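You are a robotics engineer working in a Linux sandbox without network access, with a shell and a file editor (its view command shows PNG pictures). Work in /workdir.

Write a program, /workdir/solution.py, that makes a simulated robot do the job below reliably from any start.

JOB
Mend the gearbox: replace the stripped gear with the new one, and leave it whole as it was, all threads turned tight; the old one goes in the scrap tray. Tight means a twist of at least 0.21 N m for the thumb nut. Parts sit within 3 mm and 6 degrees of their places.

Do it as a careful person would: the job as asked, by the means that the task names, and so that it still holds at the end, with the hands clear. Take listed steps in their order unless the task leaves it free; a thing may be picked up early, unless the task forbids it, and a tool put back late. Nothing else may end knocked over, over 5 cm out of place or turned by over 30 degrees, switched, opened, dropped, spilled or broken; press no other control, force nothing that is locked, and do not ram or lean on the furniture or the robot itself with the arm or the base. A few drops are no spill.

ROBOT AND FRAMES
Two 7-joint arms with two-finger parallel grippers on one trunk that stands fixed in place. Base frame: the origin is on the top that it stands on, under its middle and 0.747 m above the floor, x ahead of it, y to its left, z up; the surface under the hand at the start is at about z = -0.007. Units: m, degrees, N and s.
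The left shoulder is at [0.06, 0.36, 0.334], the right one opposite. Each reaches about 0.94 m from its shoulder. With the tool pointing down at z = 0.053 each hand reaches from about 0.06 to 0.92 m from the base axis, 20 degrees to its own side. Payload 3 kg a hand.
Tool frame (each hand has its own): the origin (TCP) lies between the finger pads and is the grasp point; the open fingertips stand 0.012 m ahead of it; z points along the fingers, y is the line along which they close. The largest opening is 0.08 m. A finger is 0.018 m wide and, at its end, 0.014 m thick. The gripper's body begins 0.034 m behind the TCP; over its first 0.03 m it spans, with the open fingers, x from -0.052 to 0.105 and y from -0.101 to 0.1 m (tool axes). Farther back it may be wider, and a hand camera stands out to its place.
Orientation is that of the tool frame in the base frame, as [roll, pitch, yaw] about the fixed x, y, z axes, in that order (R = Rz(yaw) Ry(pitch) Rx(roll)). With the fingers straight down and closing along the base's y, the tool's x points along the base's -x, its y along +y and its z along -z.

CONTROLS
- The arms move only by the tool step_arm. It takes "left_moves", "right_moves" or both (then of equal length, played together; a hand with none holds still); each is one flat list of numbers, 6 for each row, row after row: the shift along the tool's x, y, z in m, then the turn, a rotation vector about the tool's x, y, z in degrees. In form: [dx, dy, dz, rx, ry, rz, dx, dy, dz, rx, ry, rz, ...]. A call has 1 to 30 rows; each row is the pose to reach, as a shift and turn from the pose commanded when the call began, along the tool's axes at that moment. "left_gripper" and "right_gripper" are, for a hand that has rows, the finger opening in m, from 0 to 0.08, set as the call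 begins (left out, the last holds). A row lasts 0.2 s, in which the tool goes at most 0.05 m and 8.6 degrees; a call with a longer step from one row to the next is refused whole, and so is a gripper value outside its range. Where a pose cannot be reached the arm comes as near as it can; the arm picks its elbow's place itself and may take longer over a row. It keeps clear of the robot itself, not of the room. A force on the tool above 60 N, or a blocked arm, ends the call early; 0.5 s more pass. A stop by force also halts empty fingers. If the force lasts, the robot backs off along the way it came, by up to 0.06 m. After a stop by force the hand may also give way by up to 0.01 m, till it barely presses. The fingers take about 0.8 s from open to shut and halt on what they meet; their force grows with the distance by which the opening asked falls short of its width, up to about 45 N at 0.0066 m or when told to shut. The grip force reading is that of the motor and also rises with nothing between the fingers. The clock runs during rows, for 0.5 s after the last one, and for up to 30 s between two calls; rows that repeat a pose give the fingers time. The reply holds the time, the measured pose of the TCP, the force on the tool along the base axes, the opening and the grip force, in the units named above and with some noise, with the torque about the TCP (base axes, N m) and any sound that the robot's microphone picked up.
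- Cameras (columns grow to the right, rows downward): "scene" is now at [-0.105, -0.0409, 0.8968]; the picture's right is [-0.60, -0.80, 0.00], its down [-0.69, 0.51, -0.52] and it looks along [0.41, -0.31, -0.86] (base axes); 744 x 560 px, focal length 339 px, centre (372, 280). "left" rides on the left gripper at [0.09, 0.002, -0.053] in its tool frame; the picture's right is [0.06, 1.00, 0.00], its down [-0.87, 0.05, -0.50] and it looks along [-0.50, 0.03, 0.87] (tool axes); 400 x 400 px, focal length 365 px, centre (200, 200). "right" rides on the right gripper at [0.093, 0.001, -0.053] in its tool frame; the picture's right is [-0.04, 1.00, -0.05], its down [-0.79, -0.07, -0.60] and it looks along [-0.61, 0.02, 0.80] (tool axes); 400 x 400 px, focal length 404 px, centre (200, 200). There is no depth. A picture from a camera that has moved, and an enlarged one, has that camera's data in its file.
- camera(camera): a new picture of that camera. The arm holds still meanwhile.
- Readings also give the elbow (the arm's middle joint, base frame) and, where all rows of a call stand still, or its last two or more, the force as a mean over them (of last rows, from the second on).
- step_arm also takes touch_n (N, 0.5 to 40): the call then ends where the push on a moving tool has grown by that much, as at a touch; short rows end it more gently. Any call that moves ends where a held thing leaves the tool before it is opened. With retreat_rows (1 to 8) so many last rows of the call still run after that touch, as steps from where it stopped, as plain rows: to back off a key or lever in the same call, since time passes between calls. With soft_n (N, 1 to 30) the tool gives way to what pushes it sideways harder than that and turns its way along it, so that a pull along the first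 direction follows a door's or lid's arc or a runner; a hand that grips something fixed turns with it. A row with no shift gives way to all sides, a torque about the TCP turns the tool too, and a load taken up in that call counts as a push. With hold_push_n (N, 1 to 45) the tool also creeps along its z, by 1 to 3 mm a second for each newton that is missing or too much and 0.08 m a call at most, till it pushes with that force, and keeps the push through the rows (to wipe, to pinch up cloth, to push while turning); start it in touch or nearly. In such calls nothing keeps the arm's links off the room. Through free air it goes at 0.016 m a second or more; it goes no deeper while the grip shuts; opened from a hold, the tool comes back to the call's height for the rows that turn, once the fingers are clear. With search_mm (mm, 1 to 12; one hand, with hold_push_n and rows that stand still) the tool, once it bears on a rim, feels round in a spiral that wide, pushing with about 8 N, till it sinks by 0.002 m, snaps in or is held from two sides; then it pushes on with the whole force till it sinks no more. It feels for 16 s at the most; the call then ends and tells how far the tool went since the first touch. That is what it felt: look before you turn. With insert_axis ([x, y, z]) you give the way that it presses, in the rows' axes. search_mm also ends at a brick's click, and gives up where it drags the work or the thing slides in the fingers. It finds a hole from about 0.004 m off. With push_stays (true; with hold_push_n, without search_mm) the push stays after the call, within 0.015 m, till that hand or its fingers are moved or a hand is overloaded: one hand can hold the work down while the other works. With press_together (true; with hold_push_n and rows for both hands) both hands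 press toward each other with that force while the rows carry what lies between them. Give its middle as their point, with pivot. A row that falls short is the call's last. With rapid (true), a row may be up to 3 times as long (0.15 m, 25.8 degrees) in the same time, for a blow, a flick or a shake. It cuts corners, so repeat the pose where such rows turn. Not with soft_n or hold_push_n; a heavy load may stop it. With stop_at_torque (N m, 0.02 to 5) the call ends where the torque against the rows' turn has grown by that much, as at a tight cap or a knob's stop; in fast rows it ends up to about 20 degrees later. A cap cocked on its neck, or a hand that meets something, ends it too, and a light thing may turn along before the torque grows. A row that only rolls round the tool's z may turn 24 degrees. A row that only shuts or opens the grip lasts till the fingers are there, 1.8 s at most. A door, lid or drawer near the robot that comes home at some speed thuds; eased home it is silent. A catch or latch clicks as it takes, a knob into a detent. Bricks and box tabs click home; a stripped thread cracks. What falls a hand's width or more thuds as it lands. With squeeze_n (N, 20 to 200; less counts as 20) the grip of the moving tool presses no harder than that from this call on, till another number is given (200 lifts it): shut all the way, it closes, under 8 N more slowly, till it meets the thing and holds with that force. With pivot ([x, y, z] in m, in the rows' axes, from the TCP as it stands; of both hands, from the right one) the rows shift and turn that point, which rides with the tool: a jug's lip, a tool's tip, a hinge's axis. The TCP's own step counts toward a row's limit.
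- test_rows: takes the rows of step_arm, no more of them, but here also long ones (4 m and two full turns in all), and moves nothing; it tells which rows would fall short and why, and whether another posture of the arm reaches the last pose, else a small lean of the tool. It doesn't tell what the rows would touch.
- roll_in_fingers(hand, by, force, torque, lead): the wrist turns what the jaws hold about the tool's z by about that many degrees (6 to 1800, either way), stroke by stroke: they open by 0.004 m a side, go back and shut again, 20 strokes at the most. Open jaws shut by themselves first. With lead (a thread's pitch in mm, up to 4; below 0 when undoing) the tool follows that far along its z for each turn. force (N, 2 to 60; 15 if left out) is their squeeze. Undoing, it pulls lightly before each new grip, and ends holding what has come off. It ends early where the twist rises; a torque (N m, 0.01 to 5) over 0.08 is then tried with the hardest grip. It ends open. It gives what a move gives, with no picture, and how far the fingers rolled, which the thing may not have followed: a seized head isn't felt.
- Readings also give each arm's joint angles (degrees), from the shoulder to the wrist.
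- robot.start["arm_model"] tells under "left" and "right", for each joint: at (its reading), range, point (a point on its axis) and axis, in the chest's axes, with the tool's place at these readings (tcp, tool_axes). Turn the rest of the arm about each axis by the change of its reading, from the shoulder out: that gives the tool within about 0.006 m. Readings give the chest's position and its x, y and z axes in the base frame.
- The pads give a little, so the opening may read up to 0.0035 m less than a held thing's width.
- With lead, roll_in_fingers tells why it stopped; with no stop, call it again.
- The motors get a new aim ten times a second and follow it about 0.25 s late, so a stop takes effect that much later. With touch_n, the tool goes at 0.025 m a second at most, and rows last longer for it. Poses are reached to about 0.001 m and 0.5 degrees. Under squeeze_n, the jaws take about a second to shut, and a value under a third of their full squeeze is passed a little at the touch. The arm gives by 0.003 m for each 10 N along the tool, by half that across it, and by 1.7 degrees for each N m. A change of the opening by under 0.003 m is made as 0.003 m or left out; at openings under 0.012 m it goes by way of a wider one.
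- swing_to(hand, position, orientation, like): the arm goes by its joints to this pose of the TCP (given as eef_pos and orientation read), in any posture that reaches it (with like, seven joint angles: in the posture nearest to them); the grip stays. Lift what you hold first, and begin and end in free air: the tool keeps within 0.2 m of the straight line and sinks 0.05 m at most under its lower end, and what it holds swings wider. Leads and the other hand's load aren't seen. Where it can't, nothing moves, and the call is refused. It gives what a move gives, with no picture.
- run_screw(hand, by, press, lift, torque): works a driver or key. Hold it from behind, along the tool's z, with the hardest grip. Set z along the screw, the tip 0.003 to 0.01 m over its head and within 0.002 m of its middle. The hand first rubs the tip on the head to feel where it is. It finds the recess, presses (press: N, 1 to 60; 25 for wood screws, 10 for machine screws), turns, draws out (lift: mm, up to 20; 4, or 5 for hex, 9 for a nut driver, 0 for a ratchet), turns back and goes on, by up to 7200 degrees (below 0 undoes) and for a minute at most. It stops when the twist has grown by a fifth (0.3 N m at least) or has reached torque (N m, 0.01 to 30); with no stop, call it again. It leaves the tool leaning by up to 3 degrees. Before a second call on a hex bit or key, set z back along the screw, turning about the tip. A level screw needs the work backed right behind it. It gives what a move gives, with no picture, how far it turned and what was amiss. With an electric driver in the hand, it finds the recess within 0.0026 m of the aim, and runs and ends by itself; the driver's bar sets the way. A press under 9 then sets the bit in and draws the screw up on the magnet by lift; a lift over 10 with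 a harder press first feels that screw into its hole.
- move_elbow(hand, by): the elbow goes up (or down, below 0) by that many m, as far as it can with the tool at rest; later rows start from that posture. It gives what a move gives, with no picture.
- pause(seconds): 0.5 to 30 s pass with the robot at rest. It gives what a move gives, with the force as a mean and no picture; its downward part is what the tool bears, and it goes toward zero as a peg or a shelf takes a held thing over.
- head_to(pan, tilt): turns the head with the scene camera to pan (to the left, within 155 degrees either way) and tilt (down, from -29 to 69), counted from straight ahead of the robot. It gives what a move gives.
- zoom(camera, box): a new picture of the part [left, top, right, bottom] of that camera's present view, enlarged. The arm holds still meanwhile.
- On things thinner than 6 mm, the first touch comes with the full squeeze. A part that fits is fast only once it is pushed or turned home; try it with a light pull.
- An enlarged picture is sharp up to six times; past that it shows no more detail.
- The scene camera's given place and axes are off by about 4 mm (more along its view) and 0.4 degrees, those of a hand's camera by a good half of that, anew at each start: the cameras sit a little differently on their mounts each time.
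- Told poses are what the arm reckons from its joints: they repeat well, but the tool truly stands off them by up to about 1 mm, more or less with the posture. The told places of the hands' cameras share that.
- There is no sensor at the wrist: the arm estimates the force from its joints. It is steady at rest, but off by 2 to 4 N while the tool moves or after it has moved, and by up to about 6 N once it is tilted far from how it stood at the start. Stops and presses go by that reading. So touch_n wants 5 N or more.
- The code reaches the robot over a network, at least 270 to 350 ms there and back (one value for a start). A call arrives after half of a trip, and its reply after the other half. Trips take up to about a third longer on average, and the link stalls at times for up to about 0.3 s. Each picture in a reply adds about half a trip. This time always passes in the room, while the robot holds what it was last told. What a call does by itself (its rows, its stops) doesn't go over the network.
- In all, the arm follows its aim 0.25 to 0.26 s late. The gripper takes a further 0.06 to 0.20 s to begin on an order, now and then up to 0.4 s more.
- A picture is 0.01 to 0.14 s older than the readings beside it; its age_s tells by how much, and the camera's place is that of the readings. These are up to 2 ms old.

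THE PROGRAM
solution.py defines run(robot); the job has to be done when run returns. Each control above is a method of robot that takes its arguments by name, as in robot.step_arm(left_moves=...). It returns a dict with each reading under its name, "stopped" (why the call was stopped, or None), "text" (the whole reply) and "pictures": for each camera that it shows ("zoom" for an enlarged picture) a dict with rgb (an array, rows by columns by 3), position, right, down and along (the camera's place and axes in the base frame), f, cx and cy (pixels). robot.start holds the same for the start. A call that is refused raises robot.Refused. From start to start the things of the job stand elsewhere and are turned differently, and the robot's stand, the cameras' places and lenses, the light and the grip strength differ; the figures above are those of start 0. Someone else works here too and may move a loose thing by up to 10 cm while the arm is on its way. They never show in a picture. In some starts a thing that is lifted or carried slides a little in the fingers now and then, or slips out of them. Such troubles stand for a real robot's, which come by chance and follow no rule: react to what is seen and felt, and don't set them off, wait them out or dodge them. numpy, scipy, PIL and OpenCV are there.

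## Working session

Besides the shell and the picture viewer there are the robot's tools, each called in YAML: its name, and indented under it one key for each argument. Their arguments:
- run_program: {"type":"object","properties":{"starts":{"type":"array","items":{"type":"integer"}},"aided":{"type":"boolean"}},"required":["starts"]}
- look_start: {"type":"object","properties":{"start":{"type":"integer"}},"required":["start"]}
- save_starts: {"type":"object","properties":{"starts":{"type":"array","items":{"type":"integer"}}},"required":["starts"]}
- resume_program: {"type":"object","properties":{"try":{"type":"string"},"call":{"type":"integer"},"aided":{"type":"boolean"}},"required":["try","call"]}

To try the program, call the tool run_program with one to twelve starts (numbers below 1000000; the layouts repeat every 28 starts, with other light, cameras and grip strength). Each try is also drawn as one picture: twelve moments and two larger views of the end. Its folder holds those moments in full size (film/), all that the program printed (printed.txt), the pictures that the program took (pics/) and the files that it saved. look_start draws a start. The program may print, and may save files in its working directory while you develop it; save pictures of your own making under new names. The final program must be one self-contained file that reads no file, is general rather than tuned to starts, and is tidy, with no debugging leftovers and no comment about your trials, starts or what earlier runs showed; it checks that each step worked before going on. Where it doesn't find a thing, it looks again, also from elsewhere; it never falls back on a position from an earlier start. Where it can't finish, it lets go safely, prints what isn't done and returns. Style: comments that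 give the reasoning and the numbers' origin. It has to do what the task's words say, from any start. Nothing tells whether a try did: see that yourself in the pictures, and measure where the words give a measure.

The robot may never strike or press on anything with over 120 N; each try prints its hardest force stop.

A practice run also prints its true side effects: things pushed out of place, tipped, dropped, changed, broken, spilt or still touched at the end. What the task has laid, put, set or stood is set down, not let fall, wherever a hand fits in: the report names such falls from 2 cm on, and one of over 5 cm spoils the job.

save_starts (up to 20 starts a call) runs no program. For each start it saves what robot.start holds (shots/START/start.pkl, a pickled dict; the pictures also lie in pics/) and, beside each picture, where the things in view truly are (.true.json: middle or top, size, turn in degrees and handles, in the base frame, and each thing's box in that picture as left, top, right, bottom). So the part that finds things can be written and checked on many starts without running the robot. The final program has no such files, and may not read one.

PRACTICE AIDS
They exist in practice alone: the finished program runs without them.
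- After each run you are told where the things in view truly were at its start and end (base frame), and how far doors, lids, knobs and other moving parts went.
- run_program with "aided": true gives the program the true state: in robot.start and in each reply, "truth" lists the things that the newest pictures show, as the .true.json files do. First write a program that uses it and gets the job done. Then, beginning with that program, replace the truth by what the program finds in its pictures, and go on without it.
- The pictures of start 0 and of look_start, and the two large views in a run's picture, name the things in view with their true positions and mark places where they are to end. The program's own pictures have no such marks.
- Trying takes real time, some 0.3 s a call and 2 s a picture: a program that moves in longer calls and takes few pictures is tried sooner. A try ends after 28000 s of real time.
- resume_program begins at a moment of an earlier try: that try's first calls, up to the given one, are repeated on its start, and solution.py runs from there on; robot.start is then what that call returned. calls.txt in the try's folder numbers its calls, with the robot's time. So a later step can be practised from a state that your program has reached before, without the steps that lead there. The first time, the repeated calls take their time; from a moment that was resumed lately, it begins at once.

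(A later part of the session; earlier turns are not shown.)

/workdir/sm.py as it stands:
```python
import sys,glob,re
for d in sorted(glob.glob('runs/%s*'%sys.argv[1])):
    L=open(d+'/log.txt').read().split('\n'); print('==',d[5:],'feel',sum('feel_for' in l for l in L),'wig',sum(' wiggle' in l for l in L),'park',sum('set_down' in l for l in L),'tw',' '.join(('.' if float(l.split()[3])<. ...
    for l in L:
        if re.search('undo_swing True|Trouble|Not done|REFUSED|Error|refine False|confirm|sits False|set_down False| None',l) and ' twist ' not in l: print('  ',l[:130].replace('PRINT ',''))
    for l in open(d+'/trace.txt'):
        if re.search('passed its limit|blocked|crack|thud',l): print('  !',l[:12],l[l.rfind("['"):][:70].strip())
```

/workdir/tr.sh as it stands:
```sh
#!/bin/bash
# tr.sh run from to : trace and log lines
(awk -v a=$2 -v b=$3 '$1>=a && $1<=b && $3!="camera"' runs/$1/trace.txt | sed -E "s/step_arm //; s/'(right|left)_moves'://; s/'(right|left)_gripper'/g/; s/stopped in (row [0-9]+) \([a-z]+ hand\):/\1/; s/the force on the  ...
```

run_program:
  starts: [34,83,90,82,84,85,87,88,89,91,92,93]
  aided: true

```text
start 34: the program ran to its end; ended at 1948 s after 936 calls; force stops 3, the hardest at 74 N; side effects: none; picture: runs/028_start34/film.png
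truly, at the start (base frame, m): gearbox housing middle [0.215, 0.199, 0.036], turned -70.0 degrees; step gear middle [0.21, 0.213, 0.041], turned -70.0 degrees; new gear middle [0.289, 0.03, 0.001], turned -4.0 degrees; gear bridge middle [0.215, 0.199, 0.063], turned -70.0 degrees; thumb nut middle [0.189, 0.268, 0.079], turned -116.0 degrees; thumb nut middle [0.241, 0.13, 0.079], turned 177.0 degrees; stripped gear middle [0.222, 0.18, 0.046], turned -70.0 degrees; scrap tray top [0.268, -0.11, -0.005], turned -30.0 degrees; gearbox leaflet middle [0.483, 0.274, 0.122], turned -73.0 degrees; scrap tray middle [0.268, -0.11, 0.005], turned -30.0 degrees
truly, at the end (base frame, m): gearbox housing middle [0.279, 0.083, 0.036], turned -70.0 degrees; step gear middle [0.274, 0.097, 0.041], turned -71.0 degrees; new gear middle [0.286, 0.063, 0.046], turned -1.0 degrees; gear bridge middle [0.55, -0.11, -0.003], turned -149.0 degrees; thumb nut middle [0.161, -0.006, -0.001], turned 128.0 degrees; thumb nut middle [0.431, -0.185, -0.001], turned -78.0 degrees; stripped gear middle [0.262, -0.119, 0.005], turned -47.0 degrees; scrap tray top [0.264, -0.119, -0.005], turned -35.0 degrees
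truly, parts that move: motor pinion turns from 0 (shut) to 360 (open) degrees: 0 at the start, 0 to 0 on the way, 0 at the end
Not done: fitting the bridge; putting the first nut on; putt

start 83: the program ran to its end; ended at 1536 s after 776 calls; force stops 0; side effects: none; picture: runs/028_start83/film.png
truly, at the start (base frame, m): gearbox housing middle [0.353, -0.314, 0.042], turned -93.0 degrees; step gear middle [0.354, -0.299, 0.047], turned -93.0 degrees; new gear middle [0.294, -0.463, 0.008], turned 141.0 degrees; gear bridge middle [0.353, -0.314, 0.068], turned -93.0 degrees; thumb nut middle [0.356, -0.243, 0.083], turned -168.0 degrees; thumb nut middle [0.349, -0.385, 0.081], turned -93.0 degrees; stripped gear middle [0.352, -0.334, 0.051], turned -93.0 degrees; scrap tray top [0.441, -0.635, 0.002], turned -83.0 degrees; gearbox leaflet middle [0.599, -0.211, 0.142], turned -80.0 degrees; scrap tray middle [0.441, -0.635, 0.013], turned -83.0 degrees
truly, at the end (base frame, m): gearbox housing middle [0.346, -0.315, 0.042], turned -93.0 degrees; step gear middle [0.346, -0.301, 0.047], turned -94.0 degrees; new gear middle [0.344, -0.335, 0.051], turned -121.0 degrees; gear bridge middle [0.346, -0.315, 0.068], turned -93.0 degrees; thumb nut middle [0.35, -0.244, 0.081], turned 169.0 degrees; thumb nut middle [0.341, -0.386, 0.081], turned 132.0 degrees; stripped gear middle [0.442, -0.635, 0.012], turned -176.0 degrees; scrap tray top [0.442, -0.635, 0.002], turned -83.0 degrees
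truly, parts that move: motor pinion turns from 0 (shut) to 360 (open) degrees: -0 at the start, -0 to -0 on the way, 0 at the end
The gearbox is mended.

start 90: the program ran to its end; ended at 5074 s after 2743 calls; force stops 103, the hardest at 153 N; side effects: none; picture: runs/028_start90/film.png
truly, at the start (base frame, m): gearbox housing middle [0.215, 0.199, 0.036], turned -70.0 degrees; step gear middle [0.21, 0.213, 0.041], turned -70.0 degrees; new gear middle [0.289, 0.03, 0.001], turned -4.0 degrees; gear bridge middle [0.215, 0.199, 0.063], turned -70.0 degrees; thumb nut middle [0.189, 0.268, 0.079], turned -116.0 degrees; thumb nut middle [0.241, 0.13, 0.079], turned 177.0 degrees; stripped gear middle [0.222, 0.18, 0.046], turned -70.0 degrees; scrap tray top [0.268, -0.11, -0.005], turned -30.0 degrees; gearbox leaflet middle [0.483, 0.274, 0.122], turned -73.0 degrees
truly, at the end (base frame, m): gearbox housing middle [0.2, 0.202, 0.036], turned -69.0 degrees; step gear middle [0.195, 0.215, 0.041], turned -68.0 degrees; new gear middle [0.207, 0.183, 0.046], turned -70.0 degrees; gear bridge middle [0.2, 0.201, 0.063], turned -69.0 degrees; thumb nut middle [0.173, 0.27, 0.077], turned 33.0 degrees; thumb nut middle [0.226, 0.133, 0.077], turned 6.0 degrees; stripped gear middle [0.264, -0.112, 0.005], turned -86.0 degrees; scrap tray top [0.268, -0.11, -0.005], turned -30.0 degrees
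truly, parts that move: motor pinion turns from 0 (shut) to 360 (open) degrees: 0 at the start, 0 to 0 on the way, -0 at the end
Not done: leaving the gearbox in its place, with its nuts ti

start 82: the program ran to its end; ended at 1441 s after 719 calls; force stops 0; side effects: none; picture: runs/028_start82/film.png
truly, at the start (base frame, m): gearbox housing middle [0.401, -0.275, 0.036], turned -97.0 degrees; step gear middle [0.402, -0.26, 0.041], turned -97.0 degrees; new gear middle [0.218, -0.327, 0.0], turned -16.0 degrees; gear bridge middle [0.401, -0.275, 0.063], turned -97.0 degrees; thumb nut middle [0.41, -0.202, 0.076], turned -97.0 degrees; thumb nut middle [0.391, -0.348, 0.077], turned 37.0 degrees; stripped gear middle [0.398, -0.296, 0.045], turned -97.0 degrees; scrap tray middle [0.24, -0.544, 0.003], turned 8.0 degrees; gearbox leaflet middle [0.604, -0.361, 0.123], turned -82.0 degrees
truly, at the end (base frame, m): gearbox housing middle [0.402, -0.274, 0.036], turned -97.0 degrees; step gear middle [0.403, -0.259, 0.041], turned -100.0 degrees; new gear middle [0.399, -0.294, 0.045], turned 69.0 degrees; gear bridge middle [0.402, -0.274, 0.063], turned -97.0 degrees; thumb nut middle [0.41, -0.201, 0.076], turned 93.0 degrees; thumb nut middle [0.402, -0.545, -0.002], turned -3.0 degrees; stripped gear middle [0.239, -0.544, 0.004], turned -173.0 degrees; scrap tray top [0.24, -0.544, -0.006], turned 8.0 degrees
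truly, parts that move: motor pinion turns from 0 (shut) to 360 (open) degrees: 0 at the start, 0 to 0.9 on the way, 0.9 at the end
Not done: putting the second nut on; tightening the nuts; le

start 84: the program ran to its end; ended at 3430 s after 1954 calls; force stops 2, the hardest at 102 N; side effects: none; picture: runs/028_start84/film.png
truly, at the start (base frame, m): gearbox housing middle [0.312, -0.27, 0.042], turned -84.0 degrees; step gear middle [0.31, -0.254, 0.047], turned -84.0 degrees; new gear middle [0.269, -0.564, 0.004], turned 178.0 degrees; gear bridge middle [0.312, -0.27, 0.071], turned -84.0 degrees; thumb nut middle [0.304, -0.191, 0.086], turned -84.0 degrees; thumb nut middle [0.32, -0.35, 0.086], turned -84.0 degrees; stripped gear middle [0.314, -0.293, 0.052], turned -84.0 degrees; scrap tray top [0.42, -0.518, -0.003], turned -79.0 degrees; scrap tray middle [0.42, -0.518, 0.007], turned -79.0 degrees; gearbox leaflet middle [0.612, -0.315, 0.131], turned -82.0 degrees
truly, at the end (base frame, m): gearbox housing middle [0.312, -0.271, 0.042], turned -83.0 degrees; step gear middle [0.309, -0.255, 0.047], turned -83.0 degrees; new gear middle [0.314, -0.293, 0.052], turned -83.0 degrees; gear bridge middle [0.312, -0.271, 0.071], turned -83.0 degrees; thumb nut middle [0.302, -0.192, 0.086], turned 102.0 degrees; thumb nut middle [0.321, -0.35, 0.086], turned 33.0 degrees; stripped gear middle [0.417, -0.518, 0.008], turned -164.0 degrees; scrap tray top [0.42, -0.519, -0.003], turned -79.0 degrees
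truly, parts that move: motor pinion turns from 0 (shut) to 360 (open) degrees: -0 at the start, -0 to -0 on the way, -0 at the end
Not done: tightening the nuts; leaving the gearbox in its pl

start 85: the program ran to its end; ended at 2458 s after 1232 calls; force stops 0; side effects: none; picture: runs/028_start85/film.png
truly, at the start (base frame, m): gearbox housing middle [0.232, -0.221, 0.044], turned -164.0 degrees; step gear middle [0.246, -0.217, 0.049], turned -164.0 degrees; new gear middle [0.377, -0.169, 0.009], turned -55.0 degrees; gear bridge middle [0.232, -0.221, 0.071], turned -164.0 degrees; thumb nut middle [0.303, -0.201, 0.084], turned -164.0 degrees; thumb nut middle [0.161, -0.241, 0.086], turned 107.0 degrees; stripped gear middle [0.212, -0.226, 0.054], turned -164.0 degrees; scrap tray top [0.522, -0.417, 0.002], turned -63.0 degrees; gearbox leaflet middle [0.585, -0.063, 0.139], turned -81.0 degrees; scrap tray middle [0.522, -0.417, 0.012], turned -63.0 degrees
truly, at the end (base frame, m): gearbox housing middle [0.232, -0.22, 0.044], turned -163.0 degrees; step gear middle [0.246, -0.216, 0.049], turned -162.0 degrees; new gear middle [0.212, -0.226, 0.054], turned 45.0 degrees; gear bridge middle [0.232, -0.22, 0.071], turned -164.0 degrees; thumb nut middle [0.302, -0.199, 0.084], turned 159.0 degrees; thumb nut middle [0.161, -0.241, 0.084], turned 154.0 degrees; stripped gear middle [0.52, -0.417, 0.012], turned 60.0 degrees; scrap tray top [0.522, -0.417, 0.002], turned -63.0 degrees
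truly, parts that move: motor pinion turns from 0 (shut) to 360 (open) degrees: -0 at the start, -0 to -0 on the way, -0 at the end
Not done: leaving the gearbox in its place, with its nuts ti

start 87: the program ran to its end; ended at 2142 s after 1114 calls; force stops 1, the hardest at 60 N; side effects: none; picture: runs/028_start87/film.png
truly, at the start (base frame, m): gearbox housing middle [0.167, 0.012, 0.046], turned -86.0 degrees; step gear middle [0.166, 0.028, 0.051], turned -86.0 degrees; new gear middle [0.43, -0.182, 0.009], turned 97.0 degrees; gear bridge middle [0.167, 0.012, 0.075], turned -86.0 degrees; thumb nut middle [0.161, 0.09, 0.09], turned -148.0 degrees; thumb nut middle [0.172, -0.065, 0.09], turned 127.0 degrees; stripped gear middle [0.168, -0.009, 0.056], turned -86.0 degrees; scrap tray top [0.231, -0.265, 0.002], turned -99.0 degrees; gearbox leaflet middle [0.574, -0.186, 0.129], turned -93.0 degrees; scrap tray middle [0.231, -0.265, 0.012], turned -99.0 degrees
truly, at the end (base frame, m): gearbox housing middle [0.168, 0.013, 0.046], turned -86.0 degrees; step gear middle [0.167, 0.03, 0.051], turned -113.0 degrees; new gear middle [0.17, -0.008, 0.056], turned -130.0 degrees; gear bridge middle [0.169, 0.014, 0.075], turned -85.0 degrees; thumb nut middle [0.162, 0.091, 0.089], turned 146.0 degrees; thumb nut middle [0.174, -0.064, 0.089], turned 136.0 degrees; stripped gear middle [0.227, -0.261, 0.013], turned -171.0 degrees; scrap tray top [0.231, -0.265, 0.002], turned -99.0 degrees
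truly, parts that move: motor pinion turns from 0 (shut) to 360 (open) degrees: 0 at the start, 0 to 57.2 on the way, 57.2 at the end
Not done: tightening the nuts; leaving the gearbox in its pl

start 88: the program ran to its end; ended at 1110 s after 553 calls; force stops 0; side effects: none; picture: runs/028_start88/film.png
truly, at the start (base frame, m): gearbox housing middle [0.289, 0.188, 0.042], turned -144.0 degrees; step gear middle [0.301, 0.196, 0.047], turned -144.0 degrees; new gear middle [0.253, -0.04, 0.007], turned 134.0 degrees; gear bridge middle [0.289, 0.188, 0.069], turned -144.0 degrees; thumb nut middle [0.349, 0.231, 0.084], turned 173.0 degrees; thumb nut middle [0.229, 0.144, 0.084], turned -161.0 degrees; stripped gear middle [0.272, 0.176, 0.052], turned -144.0 degrees; scrap tray top [0.179, -0.207, 0.0], turned 26.0 degrees; gearbox leaflet middle [0.534, 0.107, 0.127], turned -80.0 degrees
truly, at the end (base frame, m): gearbox housing middle [0.288, 0.187, 0.042], turned -145.0 degrees; step gear middle [0.3, 0.196, 0.047], turned -145.0 degrees; new gear middle [0.272, 0.176, 0.052], turned 146.0 degrees; gear bridge middle [0.288, 0.188, 0.069], turned -145.0 degrees; thumb nut middle [0.349, 0.23, 0.083], turned 160.0 degrees; thumb nut middle [0.228, 0.144, 0.083], turned 151.0 degrees; stripped gear middle [0.18, -0.207, 0.011], turned -142.0 degrees; scrap tray top [0.179, -0.207, 0.0], turned 26.0 degrees
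truly, parts that move: motor pinion turns from 0 (shut) to 360 (open) degrees: 0 at the start, 0 to 0 on the way, -0 at the end
The gearbox is mended.

start 89: the program ran to its end; ended at 862 s after 428 calls; force stops 0; side effects: none; picture: runs/028_start89/film.png
truly, at the start (base frame, m): gearbox housing middle [0.377, -0.363, 0.041], turned -94.0 degrees; step gear middle [0.378, -0.348, 0.047], turned -94.0 degrees; gear bridge middle [0.377, -0.363, 0.07], turned -94.0 degrees; thumb nut middle [0.383, -0.285, 0.085], turned -94.0 degrees; thumb nut middle [0.371, -0.442, 0.086], turned -86.0 degrees; stripped gear middle [0.375, -0.385, 0.052], turned -94.0 degrees; scrap tray top [0.423, -0.655, -0.003], turned 161.0 degrees; gearbox leaflet middle [0.647, -0.418, 0.133], turned -84.0 degrees; scrap tray middle [0.423, -0.655, 0.007], turned 161.0 degrees; wheel motor middle [0.304, 0.222, 0.018], turned -85.0 degrees
truly, at the end (base frame, m): gearbox housing middle [0.376, -0.362, 0.041], turned -95.0 degrees; step gear middle [0.378, -0.346, 0.047], turned -95.0 degrees; gear bridge middle [0.31, -0.125, -0.001], turned -92.0 degrees; thumb nut middle [0.4, -0.17, 0.001], turned 66.0 degrees; thumb nut middle [0.46, -0.53, 0.001], turned 90.0 degrees; stripped gear middle [0.374, -0.383, 0.052], turned -95.0 degrees; scrap tray top [0.423, -0.655, -0.003], turned 161.0 degrees
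truly, parts that move: motor pinion turns from 0 (shut) to 360 (open) degrees: -0 at the start, -0 to -0 on the way, -0 at the end
Not done: putting the stripped gear in the tray; fitting the

start 91: the program ran to its end; ended at 1420 s after 720 calls; force stops 0; side effects: none; picture: runs/028_start91/film.png
truly, at the start (base frame, m): gearbox housing middle [0.265, -0.357, 0.044], turned -155.0 degrees; step gear middle [0.279, -0.351, 0.049], turned -155.0 degrees; new gear middle [0.342, -0.505, 0.007], turned 144.0 degrees; gear bridge middle [0.265, -0.357, 0.072], turned -155.0 degrees; thumb nut middle [0.334, -0.325, 0.086], turned 80.0 degrees; stripped gear middle [0.246, -0.366, 0.054], turned -155.0 degrees; gearbox leaflet middle [0.583, -0.268, 0.121], turned -89.0 degrees
truly, at the end (base frame, m): gearbox housing middle [0.266, -0.357, 0.044], turned -156.0 degrees; step gear middle [0.28, -0.351, 0.049], turned -156.0 degrees; new gear middle [0.247, -0.366, 0.054], turned -45.0 degrees; gear bridge middle [0.266, -0.357, 0.071], turned -156.0 degrees; thumb nut middle [0.336, -0.326, 0.085], turned 1.0 degrees; thumb nut middle [0.197, -0.388, 0.085], turned 47.0 degrees; stripped gear middle [0.353, -0.624, 0.011], turned 178.0 degrees; scrap tray top [0.364, -0.631, 0.001], turned -85.0 degrees
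truly, parts that move: motor pinion turns from 0 (shut) to 360 (open) degrees: -0 at the start, -0 to -0 on the way, -0 at the end
Not done: leaving the gearbox in its place, with its nuts ti

start 92: the program ran to its end; ended at 2039 s after 1002 calls; force stops 2, the hardest at 60 N; side effects: none; picture: runs/028_start92/film.png
truly, at the start (base frame, m): gearbox housing middle [0.318, -0.329, 0.043], turned -84.0 degrees; step gear middle [0.317, -0.314, 0.048], turned -84.0 degrees; new gear middle [0.282, -0.551, 0.007], turned -152.0 degrees; gear bridge middle [0.318, -0.329, 0.07], turned -84.0 degrees; thumb nut middle [0.31, -0.255, 0.085], turned 145.0 degrees; thumb nut middle [0.326, -0.404, 0.085], turned 127.0 degrees; stripped gear middle [0.321, -0.35, 0.053], turned -84.0 degrees; gearbox leaflet middle [0.586, -0.493, 0.136], turned -85.0 degrees; scrap tray middle [0.332, -0.692, 0.01], turned -55.0 degrees; junior robot leaflet middle [0.557, 0.384, 0.136], turned -75.0 degrees; control board middle [0.288, 0.116, 0.007], turned -87.0 degrees
truly, at the end (base frame, m): gearbox housing middle [0.318, -0.33, 0.043], turned -88.0 degrees; step gear middle [0.318, -0.315, 0.048], turned -88.0 degrees; new gear middle [0.319, -0.351, 0.053], turned -58.0 degrees; gear bridge middle [0.318, -0.33, 0.07], turned -88.0 degrees; thumb nut middle [0.316, -0.255, 0.084], turned 132.0 degrees; thumb nut middle [0.321, -0.405, 0.084], turned -172.0 degrees; stripped gear middle [0.332, -0.692, 0.01], turned 168.0 degrees; scrap tray top [0.332, -0.692, 0.0], turned -55.0 degrees
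truly, parts that move: motor pinion turns from 0 (shut) to 360 (open) degrees: 0 at the start, 0 to 0 on the way, 0 at the end
The gearbox is mended.

start 93: the program ran to its end; ended at 761 s after 380 calls; force stops 0; side effects: none; picture: runs/028_start93/film.png
truly, at the start (base frame, m): gearbox housing middle [0.45, -0.339, 0.041], turned -104.0 degrees; step gear middle [0.454, -0.324, 0.046], turned -104.0 degrees; new gear middle [0.327, -0.538, 0.004], turned 104.0 degrees; gear bridge middle [0.45, -0.339, 0.069], turned -104.0 degrees; thumb nut middle [0.469, -0.264, 0.084], turned 173.0 degrees; thumb nut middle [0.432, -0.414, 0.084], turned -176.0 degrees; stripped gear middle [0.445, -0.36, 0.051], turned -104.0 degrees; scrap tray top [0.503, -0.549, -0.003], turned -79.0 degrees; gearbox leaflet middle [0.63, -0.18, 0.126], turned -80.0 degrees; motor pinion middle [0.462, -0.292, 0.035], turned to 0.0 degrees (shut 0.0, open 360.0); scrap tray middle [0.503, -0.549, 0.007], turned -79.0 degrees; control board middle [0.274, 0.25, 0.003], turned -62.0 degrees
truly, at the end (base frame, m): gearbox housing middle [0.45, -0.338, 0.041], turned -104.0 degrees; step gear middle [0.454, -0.323, 0.046], turned -104.0 degrees; new gear middle [0.327, -0.538, 0.004], turned 104.0 degrees; gear bridge middle [0.451, -0.338, 0.069], turned -104.0 degrees; thumb nut middle [0.504, -0.275, 0.038], turned -59.0 degrees; thumb nut middle [0.431, -0.413, 0.084], turned -169.0 degrees; stripped gear middle [0.445, -0.359, 0.051], turned -104.0 degrees; scrap tray top [0.503, -0.549, -0.003], turned -79.0 degrees
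truly, parts that move: motor pinion turns from 0 (shut) to 360 (open) degrees: 0 at the start, 0 to 0 on the way, -0 at the end
Not done: taking the first nut off; taking the second nut of
```

```bash
cd /workdir; python3 sm.py 028 | grep -v "^  !\|confirm False\|refine False" | cut -c1-230 | awk '/^==/{n=0} {if(n++<9)print}' | cut -c1-230
```

```text
== 028_start34 feel 0 wig 0 park 11 tw |
   15 t30 work_place left 0 None
   54 t115 work_place left 0 None
   202 t437 Trouble in taking the second nut off: the left arm was stopped in row 7 (left hand): the force on the tool passed i
   216 t462 confirm True 0.58 gearbox err[0.5 0.1 0.2] yaw-0.2 lean0/0
   237 t496 confirm True 0.78 new gear err[1.0 -0.1 0.2] yaw0.2 lean0/0
   308 t642 Trouble in fitting the new gear: there is no room to take the new gear
   324 t673 Trouble in fitting the new gear: there is no room to take the new gear
   338 t699 work_place left 0 None
== 028_start82 feel 1 wig 0 park 7 tw .S 0.02 ......S 0.19 0.25 |
   50 t98 Trouble in making room to work: the views of the gearbox don't agree
   81 t161 Trouble in making room to work: the views of the gearbox don't agree
   113 t226 Trouble in making room to work: the views of the gearbox don't agree
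   320 t674 confirm True 0.84 new gear err[0.9 0.6 0.2] yaw0.6 lean0/0
   500 t1022 Trouble in putting the second nut on: the thumb nut slipped out of the fingers
   516 t1052 confirm True 0.5 thumb nut err[0.0 0.4 0.2] yaw3.0 lean0/180
   528 t1073 confirm True 0.4 thumb nut err[-1.2 1.3 0.2] yaw7.8 lean0/180
   530 t1076 Trouble in putting the second nut on: the thumb nut does not stay where it is seen
== 028_start83 feel 1 wig 0 park 5 tw o ...o -0.1 ....S 0.45 0.17 S 0.26 0.13 | ......S 0.03 ..S 0.28 0.25 | -0.0 0.2 0.26 0.07 0.49 0.47 | 0.39 0.33 0.14 0.29 0.4 | 0.45 0.14 0.17 0 0.36 0.26 0.33 0.42 | 0.31 0.42 0 0.3 0 0 0 0.6
   262 t558 confirm True 0.71 new gear err[0.5 0.5 -0.3] yaw0.2 lean0/0
   262 t558 Trouble in fitting the new gear: there is no room to take the new gear
   287 t613 Trouble in fitting the new gear: there is no room to take the new gear
   504 t1028 undo_swing True 0.78 -90 270.5
   652 t1318 undo_swing True 0.58 -94 266.9
   675 t1354 undo_swing True 0.6 -95 265.9
   739 t1471 undo_swing True 0.63 -93 268.1
   771 t1528 undo_swing True 0.47 -93 267.3
== 028_start84 feel 2 wig 0 park 5 tw ...S 0.03 .....S 0.37 0.46 | ....S 0 ....S 0.32 0.41 | 0 0 0 0 0 0 0 0 S 0.46 0.53 0.52 0 0 0 0 0 0 0 S 0.56 0.56 0.44 0.37 0.44 | 0.42 0 0 0 0 0 0 0 S 0.63 0 ..................S 0 ...........
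   585 t1206 Trouble in tightening the nuts: the thumb nut does not get tight
   655 t1332 Trouble in tightening the nuts: the thumb nut does not get tight
   780 t1561 Trouble in tightening the nuts: the thumb nut does not get tight
   1170 t2191 Trouble in tightening the nuts: the thumb nut does not come down
   1557 t2791 Trouble in tightening the nuts: the thumb nut does not come down
   1920 t3357 Trouble in tightening the nuts: the thumb nut does not come down
   1954 t3430 Not done: tightening the nuts; leaving the gearbox in its place, with its nuts tight
== 028_start85 feel 2 wig 0 park 4 tw ........S 0.36 0.4 | ..........S 0.2 0.36 | 0.41 0.49 | 0.38 0.43 0.55 | 0.46 0.36 | 0 0 0 0 0 0 0 0 S 0.55 0.67 0.58 0.55 | 0.49 0.3 0 0 0 0 0 0 S 0.5 0.72 0.52 0.52 | 0.43 0.37 0.37 | 0.53 0
   173 t381 Trouble in taking the first nut off: the thumb nut slipped out of the fingers
   190 t417 confirm True 0.68 thumb nut err[-0.0 -0.2 0.5] yaw-0.1 lean0/0
   692 t1432 Trouble in leaving the gearbox in its place, with its nuts tight: the thumb nut does not get tight
   793 t1626 Trouble in leaving the gearbox in its place, with its nuts tight: the gearbox has turned along with a nut
   860 t1749 Trouble in leaving the gearbox in its place, with its nuts tight: the thumb nut does not get tight
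   1010 t2046 Trouble in leaving the gearbox in its place, with its nuts tight: the gearbox has turned along with a nut
   1074 t2165 Trouble in leaving the gearbox in its place, with its nuts tight: the thumb nut does not get tight
   1216 t2425 Trouble in leaving the gearbox in its place, with its nuts tight: the thumb nut does not get tight
== 028_start87 feel 2 wig 0 park 6 tw ..........S 0.11 S 0.3 0.43 | ..........S 0.41 0.48 | 0.22 0.38 0.43 S 0.31 0.32 0.13 0.15 0.23 0.29 0.12 0.27 0.2 0.3 S 0.2 0.31 0.48 0.2 0.24 0.24 0.2 0.33 S 0.05 S 0.34 0.36 0.37 0.28 0.23 
   560 t1135 undo_swing True 0.74 -92 273
   563 t1138 Trouble in tightening the nuts: the thumb nut does not get tight
   596 t1195 undo_swing True 0.44 -99 267.6
   628 t1249 undo_swing True 0.68 -112 261.1
   635 t1270 confirm True 0.57 gearbox err[1.2 -0.8 -0.1] yaw-0.2 lean0/0
   635 t1270 Trouble in tightening the nuts: the thumb nut does not get tight
   733 t1448 undo_swing True 0.47 -105 266.3
   740 t1461 confirm True 0.62 gearbox err[0.6 -0.2 0.0] yaw-0.2 lean0/0
== 028_start88 feel 1 wig 0 park 5 tw ..S 0.01 S 0.03 ............S 0.41 0.35 | S -0.0 ..............S 0.18 0.06 S 0.48 0.33 | 0.24 0.45 0.45 | 0.68 |
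== 028_start89 feel 0 wig 0 park 3 tw 
   223 t470 Trouble in putting the stripped gear in the tray: there is no room to take the stripped gear
   254 t529 Trouble in putting the stripped gear in the tray: there is no room to take the stripped gear
   285 t589 Trouble in putting the stripped gear in the tray: there is no room to take the stripped gear
   348 t709 Trouble in putting the stripped gear in the tray: there is no room to take the stripped gear
   380 t769 Trouble in putting the stripped gear in the tray: there is no room to take the stripped gear
   411 t829 Trouble in putting the stripped gear in the tray: there is no room to take the stripped gear
   428 t862 Not done: putting the stripped gear in the tray; fitting the new gear; fitting the bridge; putting the first nut on
== 028_start90 feel 0 wig 0 park 6 tw ...S 0.13 ..S 0.19 0.16 S 0.11 S 0.21 0.08 .o .....................................................................| ..S -0.0 S -0.0 .....S 0.13 S 0.09 ......o 0 ..............................
   15 t32 work_place left 0 None
   46 t97 work_place left 0 None
   56 t111 confirm True 0.78 new gear err[-0.4 -0.1 -0.1] yaw0.4 lean0/0
   158 t330 Trouble in taking the first nut off: the thumb nut slipped out of the fingers
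   708 t1320 Trouble in putting the first nut on: the thumb nut does not come down
   718 t1339 confirm True 0.64 gearbox err[1.1 -1.1 0.7] yaw-0.2 lean0/0
   1203 t2263 Trouble in putting the first nut on: the thumb nut does not come down
   1213 t2282 confirm True 0.67 gearbox err[0.1 -1.1 0.3] yaw0.3 lean0/0
== 028_start91 feel 1 wig 0 park 5 tw ...........S 0.22 0.34 | ..........S 0.27 0.38 | 0.41 0.38 0.45 | 0.34 0.53 | 0.6 0.67 |
   206 t453 Trouble in taking the second nut off: the thumb nut slipped out of the fingers
   621 t1248 Trouble in leaving the gearbox in its place, with its nuts tight: the hand has no room to tighten the thumb nut
   633 t1267 Trouble in leaving the gearbox in its place, with its nuts tight: the hand has no room to tighten the thumb nut
   644 t1284 Trouble in leaving the gearbox in its place, with its nuts tight: the hand has no room to tighten the thumb nut
   689 t1371 Trouble in leaving the gearbox in its place, with its nuts tight: the hand has no room to tighten the thumb nut
   702 t1392 Trouble in leaving the gearbox in its place, with its nuts tight: the hand has no room to tighten the thumb nut
   714 t1411 Trouble in leaving the gearbox in its place, with its nuts tight: the hand has no room to tighten the thumb nut
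   720 t1420 Not done: leaving the gearbox in its place, with its nuts tight
== 028_start92 feel 1 wig 0 park 5 tw ..............S 0.21 0.32 | .............S 0.25 0.31 | 0.3 0.44 0.5 | 0.47 0 0 0 0 0 0 0 S -0.0 S 0.4 0.47 0.55 0.7 | 0.44 0.5 | 0.5 0 0 0 0 0 0 0 0.58 0.54 | S 0.42 0.45 0.62 | 0.63 | 0.47 0.
   652 t1397 undo_swing True 0.58 -86 276
   655 t1402 Trouble in tightening the nuts: the thumb nut does not get tight
   787 t1638 confirm True 0.74 gearbox err[-0.8 0.0 1.2] yaw0.1 lean0/0
   787 t1638 Trouble in leaving the gearbox in its place, with its nuts tight: the thumb nut does not get tight
   935 t1914 Trouble in leaving the gearbox in its place, with its nuts tight: the gearbox has turned along with a nut
== 028_start93 feel 0 wig 0 park 0 tw 
   96 t208 Trouble in taking the first nut off: the thumb nut slipped out of the fingers
   115 t248 confirm True 0.51 thumb nut err[-35.8 55.5 -33.7] yaw12.3 lean87/0
   129 t286 confirm True 0.54 thumb nut err[-0.2 0.5 -3.8] yaw0.6 lean0/180
   129 t286 Trouble in taking the first nut off: there is no room to take the thumb nut
   138 t300 work_place right 0 None
   200 t414 Trouble in taking the first nut off: there is no room to take the thumb nut
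   250 t517 confirm True 0.53 thumb nut err[0.4 -0.0 -0.7] yaw-1.5 lean0/180
   250 t517 Trouble in taking the first nut off: there is no room to take the thumb nut
```

```bash
cd /workdir && ./tr.sh 028_start84 552 572 30 | cut -c1-175; echo; ./tr.sh 028_start92 625 640 22 | cut -c1-175
```

```text
552 1147.7 {(8,[-.0399,.0002,.0216,.0917,40.0501,-.103]),g:.08} [.4384,-.3367,.1386] [179.9,-40,-177.1] [-1.2,0,.8] [-.12,-.2,.14] .08 .0 [4.6,14,-1.3,131,.7,75,0]
553 t1148 height_on_seat sits 0.0005 0.75 thumb nut T(thumb nut [0.388,-0.344,0.086] y124.0 t0)
554 1151.8 {(11,[.0566,.1518,.0596,17.0549,-37.4963,-46.7507]),g:.042} [.3494,-.1893,.129] [-179.8,0,-128.3] [0,.6,1] [-.22,-.22,.19] .0418 .0 [21.6,-10.4,10.2,167.8,4.2,22.4,
555 1154.7 {(10,[-0,.0001,.0348,0,0,0]),'touch_n':9} [.3492,-.1892,.0939] [-179.8,-.1,-128.3] [.7,.8,1.1] [-.23,-.01,.13] .0418 .1 [20.1,-1.8,10.7,167.4,.5,14.4,-21.3]
556 1157.0 {(5,[0,0,.0096,0,.0044,2.5]),g:0,'stop_at_torque':2.0} [.3498,-.1883,.0907] [-179.8,.4,-129.9] [-2.7,-1.2,18.7] [-.08,0,.42] .0291 32.8 [19.9,-.9,10.8,167.4,.3,13,-
557 1158.0 {(1,[-0,-0,-.0096,0,0,0])} [.3489,-.1889,.0912] [-180,.3,-130] [2.6,3.1,-2.7] [.01,-.08,.41] .0291 33.3 [20.1,-1.2,10.8,167.5,1.3,13.4,-20.3]
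558 1160.1 {(1,[0,0,0,0,0,0]),g:.04} [.3487,-.1886,.0906] [-179.9,.2,-129.7] [.5,1.3,2.6] [-.2,-.1,.04] .04 .0 [20.1,-1,10.9,167.5,.8,13.2,-20.2]
558 t1160 twist 0 2.5 T(thumb nut [0.347,-0.19,0.086] y119.0 t0) -75
559 1162.3 {(5,[0,0,.0108,0,.0044,2.5]),g:0,'stop_at_torque':2.0} [.3486,-.1886,.0903] [-179.9,.1,-131.2] [-6.6,.2,24.4] [-.91,-.45,.95] .0293 33.1 [19.9,-.9,11,167.4,.6,13.3,
560 1163.3 {(1,[-0,-0,-.0108,0,0,0])} [.3489,-.189,.091] [-180,.2,-131.8] [3.7,3.9,-6.9] [-.44,-.21,.73] .0293 32.7 [20.1,-1.1,10.8,167.5,1,13.4,-18.3]
561 1165.4 {(1,[0,0,0,0,0,0]),g:.04} [.3487,-.1887,.0904] [180,.1,-131.5] [-.2,.9,1.8] [-.2,-.17,.01] .0402 .1 [20,-.9,10.9,167.4,.8,13.3,-18.4]
561 t1165 twist 0 2.5 T(thumb nut [0.347,-0.19,0.086] y118.0 t0) -75
562 1167.7 {(5,[0,0,.012,0,.0044,2.5]),g:0,'stop_at_torque':2.0} [.3488,-.1887,.0903] [-179.9,.1,-133.9] [-6.6,-1.3,25.2] [-.66,-.17,.99] .0295 32.7 [19.9,-.9,11,167.4,.6,13.4
563 1168.7 {(1,[-0,-0,-.012,0,0,0])} [.349,-.1891,.091] [-179.9,.2,-134.5] [4.5,5,-9.7] [-.21,-.09,.79] .0295 33.1 [20,-1.1,10.8,167.5,.8,13.4,-15.5]
564 1170.8 {(1,[0,0,0,0,0,0]),g:.04} [.3485,-.1888,.0903] [-179.9,.1,-134] [.3,2.4,1] [-.36,-.07,.1] .0404 .0 [20,-.9,10.9,167.4,.6,13.4,-15.7]
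564 t1171 twist 0 2.5 T(thumb nut [0.346,-0.19,0.086] y117.0 t0) -75
565 1172.8 {(5,[0,0,.0132,0,.0044,2.5]),g:0,'stop_at_torque':2.0} [.3486,-.1888,.0903] [-179.9,-.1,-135.7] [-10.1,-1.4,29.6] [-.78,-.19,1.32] .0294 33.1 [19.8,-.9,11,167.3,.3,
566 1173.8 {(1,[-0,-0,-.0132,0,0,0])} [.3485,-.1889,.0905] [-179.9,-.1,-137.2] [4.5,1.4,-11.4] [-.21,-.19,.74] .0295 33.0 [20,-1,10.9,167.3,.4,13.7,-12.3]
567 1175.5 {(1,[0,0,0,0,0,0]),g:.04} [.3485,-.1889,.0904] [-179.9,-.1,-137.3] [.6,1.4,-.5] [-.22,-.2,.12] .0405 .1 [20,-.9,10.9,167.3,.4,13.7,-12.2]
567 t1176 twist 0 2.5 T(thumb nut [0.346,-0.19,0.086] y114.0 t0) -75
568 1177.7 {(6,[0,0,.0144,0,.0044,2.5]),g:0,'stop_at_torque':2.0} [.3485,-.1888,.0903] [-179.9,-.1,-137.9] [-11.2,-2.4,31.7] [-.67,-.34,1.38] .0295 32.7 [19.7,-.9,11.1,167.3,.
569 1178.9 {(1,[-0,-0,-.0144,0,0,0])} [.3486,-.189,.0906] [-180,-.1,-139.6] [3,2.3,-11.2] [-.11,-.25,.62] .0297 32.9 [19.9,-1,10.9,167.3,.6,13.8,-10.1]
570 1180.6 {(1,[0,0,0,0,0,0]),g:.04} [.3486,-.1889,.0903] [-180,-.2,-139.7] [-.5,1.3,-.4] [-.17,-.3,.07] .0406 .1 [19.9,-.9,10.9,167.3,.5,13.8,-9.9]
570 t1181 twist 0 2.5 T(thumb nut [0.346,-0.19,0.086] y113.0 t0) -75
571 1183.0 {(6,[0,0,.0144,0,.0044,2.5]),g:0,'stop_at_torque':2.0} [.3485,-.1889,.0903] [-179.9,-.2,-140.8] [-12.7,-2.9,32.4] [-.65,-.47,1.37] .0297 32.7 [19.6,-.9,11.2,167.3,.
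572 1184.1 {(1,[-0,-0,-.0144,0,0,0])} [.3484,-.189,.0905] [-179.9,-.2,-142.5] [2.9,2.1,-10.5] [-.23,-.34,.66] .03 32.1 [19.9,-1,11,167.3,.4,13.9,-7]

625 1345.5 {(11,[-.0002,.0003,.0351,0,0,0]),'touch_n':9} [.3923,-.419,.0934] [179.9,-.2,-176.2] [2,-1.3,-1.1] [.16,.21,-.05] .0409 .0 [-7.7,-1.4,-2.4,166.9,-.3,14.7,-13.7]
626 1347.5 {(5,[-0,-0,.0096,-.0044,-.0022,2.5]),g:0,'stop_at_torque':2.0} [.3931,-.4191,.0924] [-180,0,-177.8] [-2.5,.1,21.1] [-.06,.2,.43] .0267 67.3 [-7.6,-1,-2.5,166.9,-.3,
627 1349.3 {(1,[0,0,-.0096,0,0,0])} [.3923,-.4191,.0925] [180,-.3,-178.2] [-1,-1.5,-2.9] [.28,.04,.2] .0267 66.8 [-7.6,-1.2,-2.6,166.9,-.5,14.5,-11.4]
628 1352.2 {(1,[0,0,0,0,0,0]),g:.039} [.3919,-.4193,.0919] [-180,-.2,-178.8] [1.8,-.5,.7] [.03,.15,-.04] .0387 .0 [-7.6,-1.1,-2.6,167.1,-.5,14.3,-10.9]
628 t1352 twist 0.47 2.5 T(thumb nut [0.393,-0.419,0.084] y-155.0 t0) -84
629 1354.5 {(5,[-0,-0,.0108,-.0044,-.0022,2.5]),g:0,'stop_at_torque':2.0} [.3928,-.419,.0901] [180,-.2,179.8] [-5.2,-.7,20.8] [.04,.23,.54] .027 67.0 [-7.5,-.5,-2.6,166.8,-.1,
630 1355.5 {(1,[0,0,-.0108,0,0,0])} [.3917,-.4188,.0905] [-179.9,-.3,179.2] [-1,-1,-9.2] [.05,.05,.23] .027 66.9 [-7.5,-.8,-2.6,167,-.7,14.1,-8.7]
631 1357.7 {(1,[0,0,0,0,0,0]),g:.039} [.3928,-.4189,.09] [180,-.2,179.8] [0,-1.2,1] [.1,-.02,-.05] .0387 .0 [-7.5,-.6,-2.6,166.8,-.3,14,-9.6]
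631 t1358 twist 0 2.5 T(thumb nut [0.393,-0.419,0.084] y-157.0 t0) -84
632 1360.0 {(5,[-0,-0,.012,-.0044,-.0022,2.5]),g:0,'stop_at_torque':2.0} [.3931,-.4188,.0891] [180,-.1,177.2] [-3.7,-.5,21.1] [.19,.29,.51] .027 67.4 [-7.4,-.2,-2.7,166.8,0,13
633 1361.1 {(1,[0,0,-.012,0,0,0])} [.3911,-.4184,.0897] [-179.8,-.4,176.7] [.6,-.1,-11.2] [.13,.16,.24] .027 67.3 [-7.4,-.7,-2.7,167,-1.2,14,-5.6]
634 1363.3 {(1,[0,0,0,0,0,0]),g:.039} [.392,-.4193,.0887] [-180,-.2,177] [2.4,-1.1,.3] [.14,.11,-.03] .0387 .1 [-7.4,-.4,-2.8,166.9,-.3,13.7,-6.9]
634 t1363 twist 0 2.5 T(thumb nut [0.392,-0.419,0.084] y-160.0 t0) -86
635 1365.4 {(5,[-0,-0,.0132,-.0044,-.0022,2.5]),g:0,'stop_at_torque':2.0} [.393,-.4189,.0886] [179.8,0,174.9] [-5.3,-.1,24] [.07,.21,.53] .027 67.0 [-7.3,-.1,-2.6,166.8,.9,13.
636 1366.5 {(1,[0,0,-.0132,0,0,0])} [.3919,-.4188,.0896] [-179.9,-.1,174.3] [-.7,1.4,-11.5] [-.11,-.15,.1] .027 66.8 [-7.3,-.6,-2.8,167,-.6,13.6,-3.8]
637 1369.2 {(1,[0,0,0,0,0,0]),g:.039} [.3925,-.4197,.0887] [-180,-.1,174.5] [3.1,-.2,-.5] [.03,.28,.01] .0387 .0 [-7.3,-.2,-2.8,166.9,-.1,13.4,-4.6]
637 t1369 twist 0 2.5 T(thumb nut [0.392,-0.419,0.084] y-162.0 t0) -88
638 1371.5 {(6,[-0,-0,.0144,-.0044,-.0022,2.5]),g:0,'stop_at_torque':2.0} [.3933,-.4189,.0885] [179.7,-.1,172.2] [-3.7,1.4,26.1] [-.4,.36,.36] .027 67.2 [-7.2,0,-2.7,166.7,1.4
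639 1372.6 {(1,[0,0,-.0144,0,0,0])} [.3913,-.4183,.0897] [-179.9,-.2,171.4] [1.8,2.7,-9.2] [-.34,.29,-.01] .027 67.0 [-7.2,-.7,-2.9,167.1,-.7,13.8,-.8]
640 1374.6 {(1,[0,0,0,0,0,0]),g:.039} [.3922,-.4188,.0907] [-179.6,-.1,171.6] [3,1.1,-.5] [-.14,.28,-.1] .0387 .1 [-7.4,-.8,-2.9,167,-2.1,13.8,.1]
640 t1375 twist 0 2.5 T(thumb nut [0.392,-0.419,0.084] y-165.0 t0) -91
```

```bash
cd /workdir && grep -o "^[0-9]* .*limit at [0-9]* N" runs/028_start90/trace.txt | awk '{printf "%s:%s ", $1, $(NF-1)}' | cut -c1-900; echo; ./tr.sh 028_start90 385 412 34 | grep -v undo_swing | cut -c1-200
```

```text
418:92 422:85 426:71 430:61 434:63 438:64 442:62 446:62 454:69 458:72 462:72 466:67 474:69 486:70 490:65 494:69 498:85 506:86 510:69 514:83 518:93 522:70 530:70 534:77 546:67 558:80 562:100 566:78 570:77 574:124 586:75 590:67 598:66 606:75 650:61 682:60 864:128 865:153 867:109 869:84 871:110 875:112 879:102 883:88 887:82 890:90 894:67 1390:63 1392:74 1394:87 1398:90 1402:103 1406:67 1429:142 1430:129 1842:74 1846:72 1847:60 1850:74 1854:82 1857:74 1861:84 1865:67 1869:93 1873:79 1876:100 1880:77 1884:88 1888:105 1892:76 1896:77 1900:74 1904:79 1908:72 1912:101 1916:72 1920:72 1924:82 1928:97 1932:85 1936:99 1940:94 1944:99 1948:112 1952:98 1956:136 1960:104 1964:122 1968:120 1972:107 1976:119 1980:88 1984:126 1988:102 1992:86 1996:87 2000:86 2004:101 2008:74 2012:80 2016:97 2018:60 2020:89 

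385 785.4 {(1,[0,0,0,0,0,0]),g:.038} [.3368,.1588,.085] [179.7,.2,85.8] [.5,-.4,1.4] [-.19,-.03,-.08] .0383 .1 [-4.4,1.5,39.1,166.2,-4.2,12.3,-55.3]
385 t785 twist 0.25 45 T(thumb nut [0.337,0.161,0.08] y107.0 t0) -116
386 787.5 {(5,[.0001,-0,.0096,.0209,-.0105,2.9999]),g:0,'stop_at_torque':2} [.3368,.1586,.0844] [180,.1,82.9] [-12.6,10.5,32.8] [.01,-.03,.04] .0264 43.6 [-5.2,1.8,39.9,166,-4.8,12.6,-57.8]
387 788.7 {(1,[-.0001,0,-.0096,0,0,0])} [.3358,.1581,.0868] [179.7,.1,82.8] [-1.2,-1.6,-11.5] [.1,-.36,-.04] .0264 43.5 [-5.4,.9,40.9,166.3,-2.6,12.7,-59.2]
388 791.2 {(1,[0,0,0,0,0,0]),g:.038} [.3371,.1588,.085] [180,.5,83.1] [.7,-2.1,.7] [.02,.02,-.15] .0386 .1 [-5.7,1.6,40.7,166.2,-2.4,12.5,-59.7]
388 t791 twist 0.19 3 T(thumb nut [0.336,0.162,0.08] y106.0 t0) -115
389 793.5 {(5,[.0001,-0,.0096,.0209,-.0105,2.9999]),g:0,'stop_at_torque':2} [.3363,.1591,.0842] [-179.9,.1,80.1] [-18.1,14.4,38.6] [.05,-.08,.05] .0264 42.5 [-6.6,1.8,41.3,166,-4.5,12.7,-60.9]
390 794.6 {(1,[-.0001,0,-.0096,0,0,0])} [.3362,.158,.0862] [-180,.3,79.9] [-.2,-2.4,-12] [0,.06,-.13] .0264 43.0 [-6.8,1.1,42.2,166.2,-2.2,12.8,-62.6]
391 797.3 {(1,[0,0,0,0,0,0]),g:.038} [.3369,.1589,.0845] [-180,.6,79.9] [-.3,-.5,.4] [-.15,-.01,-.11] .0383 .0 [-7,1.8,41.8,166.2,-3.1,12.3,-62.3]
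391 t797 twist 0.16 3 T(thumb nut [0.337,0.162,0.079] y102.0 t0) -116
393 801.9 {(13,[.0001,-0,.0096,.3142,-.1571,44.9986]),g:0,'stop_at_torque':.25} [.3356,.1592,.0839] [-180,-.1,61.2] [.9,1.3,-.3] [-.05,.03,.1] .0264 43.7 [-9.7,1.9,44.1,166.2,-6.2,12.6,-78.4] ['row 8 
394 802.9 {(1,[-.0005,.0024,-.0053,0,0,0])} [.3361,.158,.0868] [-179.8,-.3,61] [-.5,-2.1,-13.1] [.14,.01,.04] .0264 42.5 [-9.8,1.1,44.9,166,-4.6,13.5,-79.4]
395 805.3 {(1,[0,0,0,0,0,0]),g:.038} [.3371,.1584,.0848] [-179.7,-.2,61.1] [-.7,-.3,1.2] [-.05,-.2,.02] .0383 .1 [-9.9,1.9,44.3,165.7,-6.5,13.3,-78.1]
395 t805 twist 0.25 45 T(thumb nut [0.339,0.162,0.079] y84.0 t0) -116
396 807.4 {(5,[-0,0,.0096,-.0052,-0,3]),g:0,'stop_at_torque':2} [.3369,.1584,.0843] [-179.7,-.3,58.3] [-14.8,10.1,35.1] [.18,-.09,0] .0264 42.5 [-10.5,2.1,44.6,165.6,-7.8,13.3,-80]
397 808.4 {(1,[0,-0,-.0096,0,0,0])} [.3363,.1579,.0867] [-179.7,-.2,58.1] [-.9,-2.8,-11.4] [.23,.01,-.09] .0264 42.7 [-10.9,1.1,46.1,165.9,-4.1,13.6,-82.7]
398 811.2 {(1,[0,0,0,0,0,0]),g:.038} [.3368,.1592,.0852] [-179.9,0,58.2] [-.5,-.2,-.1] [-.09,-.15,-.11] .0383 .1 [-11.1,1.6,45.6,166,-5.2,13.1,-82.3]
398 t811 twist 0.11 3 T(thumb nut [0.338,0.163,0.079] y81.0 t0) -116
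400 814.8 {(13,[-0,0,.0096,-.0785,-0,44.9999]),g:0,'stop_at_torque':.25} [.3356,.1598,.0835] [-179.5,-.3,51.1] [1.4,2.8,.5] [-.26,-.04,.04] .0264 43.1 [-12.3,2,46.4,166,-7.9,13.2,-87.2] ['row 6 the to
401 815.9 {(1,[-.0005,.0027,-.0057,0,0,0])} [.3363,.158,.0873] [-179.3,-.6,50.9] [-.9,-2.4,-11.7] [.02,-.03,0] .0264 43.4 [-12.3,1,47.4,165.7,-5.4,14.3,-88.7]
402 817.9 {(1,[0,0,0,0,0,0]),g:.038} [.3373,.1582,.086] [-179.3,-.2,51.1] [-.3,-.9,.1] [-.06,.06,.02] .0383 .1 [-12.5,1.6,47.1,165.5,-6,14.1,-88.5]
402 t818 twist 0.25 45 T(thumb nut [0.34,0.163,0.079] y71.0 t0) -116
403 820.1 {(5,[-.0001,.0001,.0096,-.0157,.0262,2.9998]),g:0,'stop_at_torque':2} [.337,.159,.0839] [-179.3,-.6,48.1] [-13.5,13.3,29.9] [-.17,-.2,.12] .0264 42.7 [-12.9,2.3,46.7,165.5,-10.1,13.8,-88.3]
404 821.2 {(1,[.0001,-.0001,-.0096,0,0,0])} [.3365,.1578,.0871] [-179.2,-.3,47.8] [-.6,-4.2,-11] [.14,-.08,-.15] .0264 43.2 [-13.5,1.1,48.6,165.6,-4.9,14.5,-92.4]
405 823.9 {(1,[0,0,0,0,0,0]),g:.038} [.3369,.1598,.0839] [-179.6,.3,48] [.4,-.4,.3] [-.23,-.2,-.09] .0383 .0 [-13.9,2.1,48,165.8,-5.8,13.3,-92.2]
405 t824 twist 0.21 3 T(thumb nut [0.34,0.164,0.079] y71.0 t0) -116
406 826.3 {(5,[-.0001,.0001,.0096,-.0157,.0262,2.9998]),g:0,'stop_at_torque':2} [.3366,.1599,.0835] [-179.4,-.7,45.4] [-13.1,12.6,31.8] [.01,-.11,.01] .0264 43.1 [-13.7,2.3,47.1,165.7,-10.8,13.4,-90.6
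407 827.4 {(1,[.0001,-.0001,-.0096,0,0,0])} [.3365,.1579,.0868] [-179.4,-.5,45.1] [-1.4,-1.5,-11.8] [.03,-.11,-.02] .0264 43.0 [-14.2,1.2,49.1,165.7,-6.2,14.1,-94]
408 829.7 {(1,[0,0,0,0,0,0]),g:.038} [.3367,.1585,.0851] [-179.3,-.3,45.2] [.2,-.6,1] [-.08,-.09,-.07] .0383 .0 [-14.3,1.9,48.6,165.6,-7.5,13.9,-93.3]
408 t830 twist 0.08 3 T(thumb nut [0.341,0.164,0.079] y68.0 t0) -117
410 835.8 {(13,[-.0001,.0001,.0096,-.2356,.3927,44.9977]),g:0,'stop_at_torque':.25} [.3363,.1617,.0823] [-179.4,-.6,8.3] [-.7,-2.5,-1.5] [-.03,-.18,.02] .0261 43.1 [-20.1,2.9,52.4,166,-14.6,12.6,-125.
```

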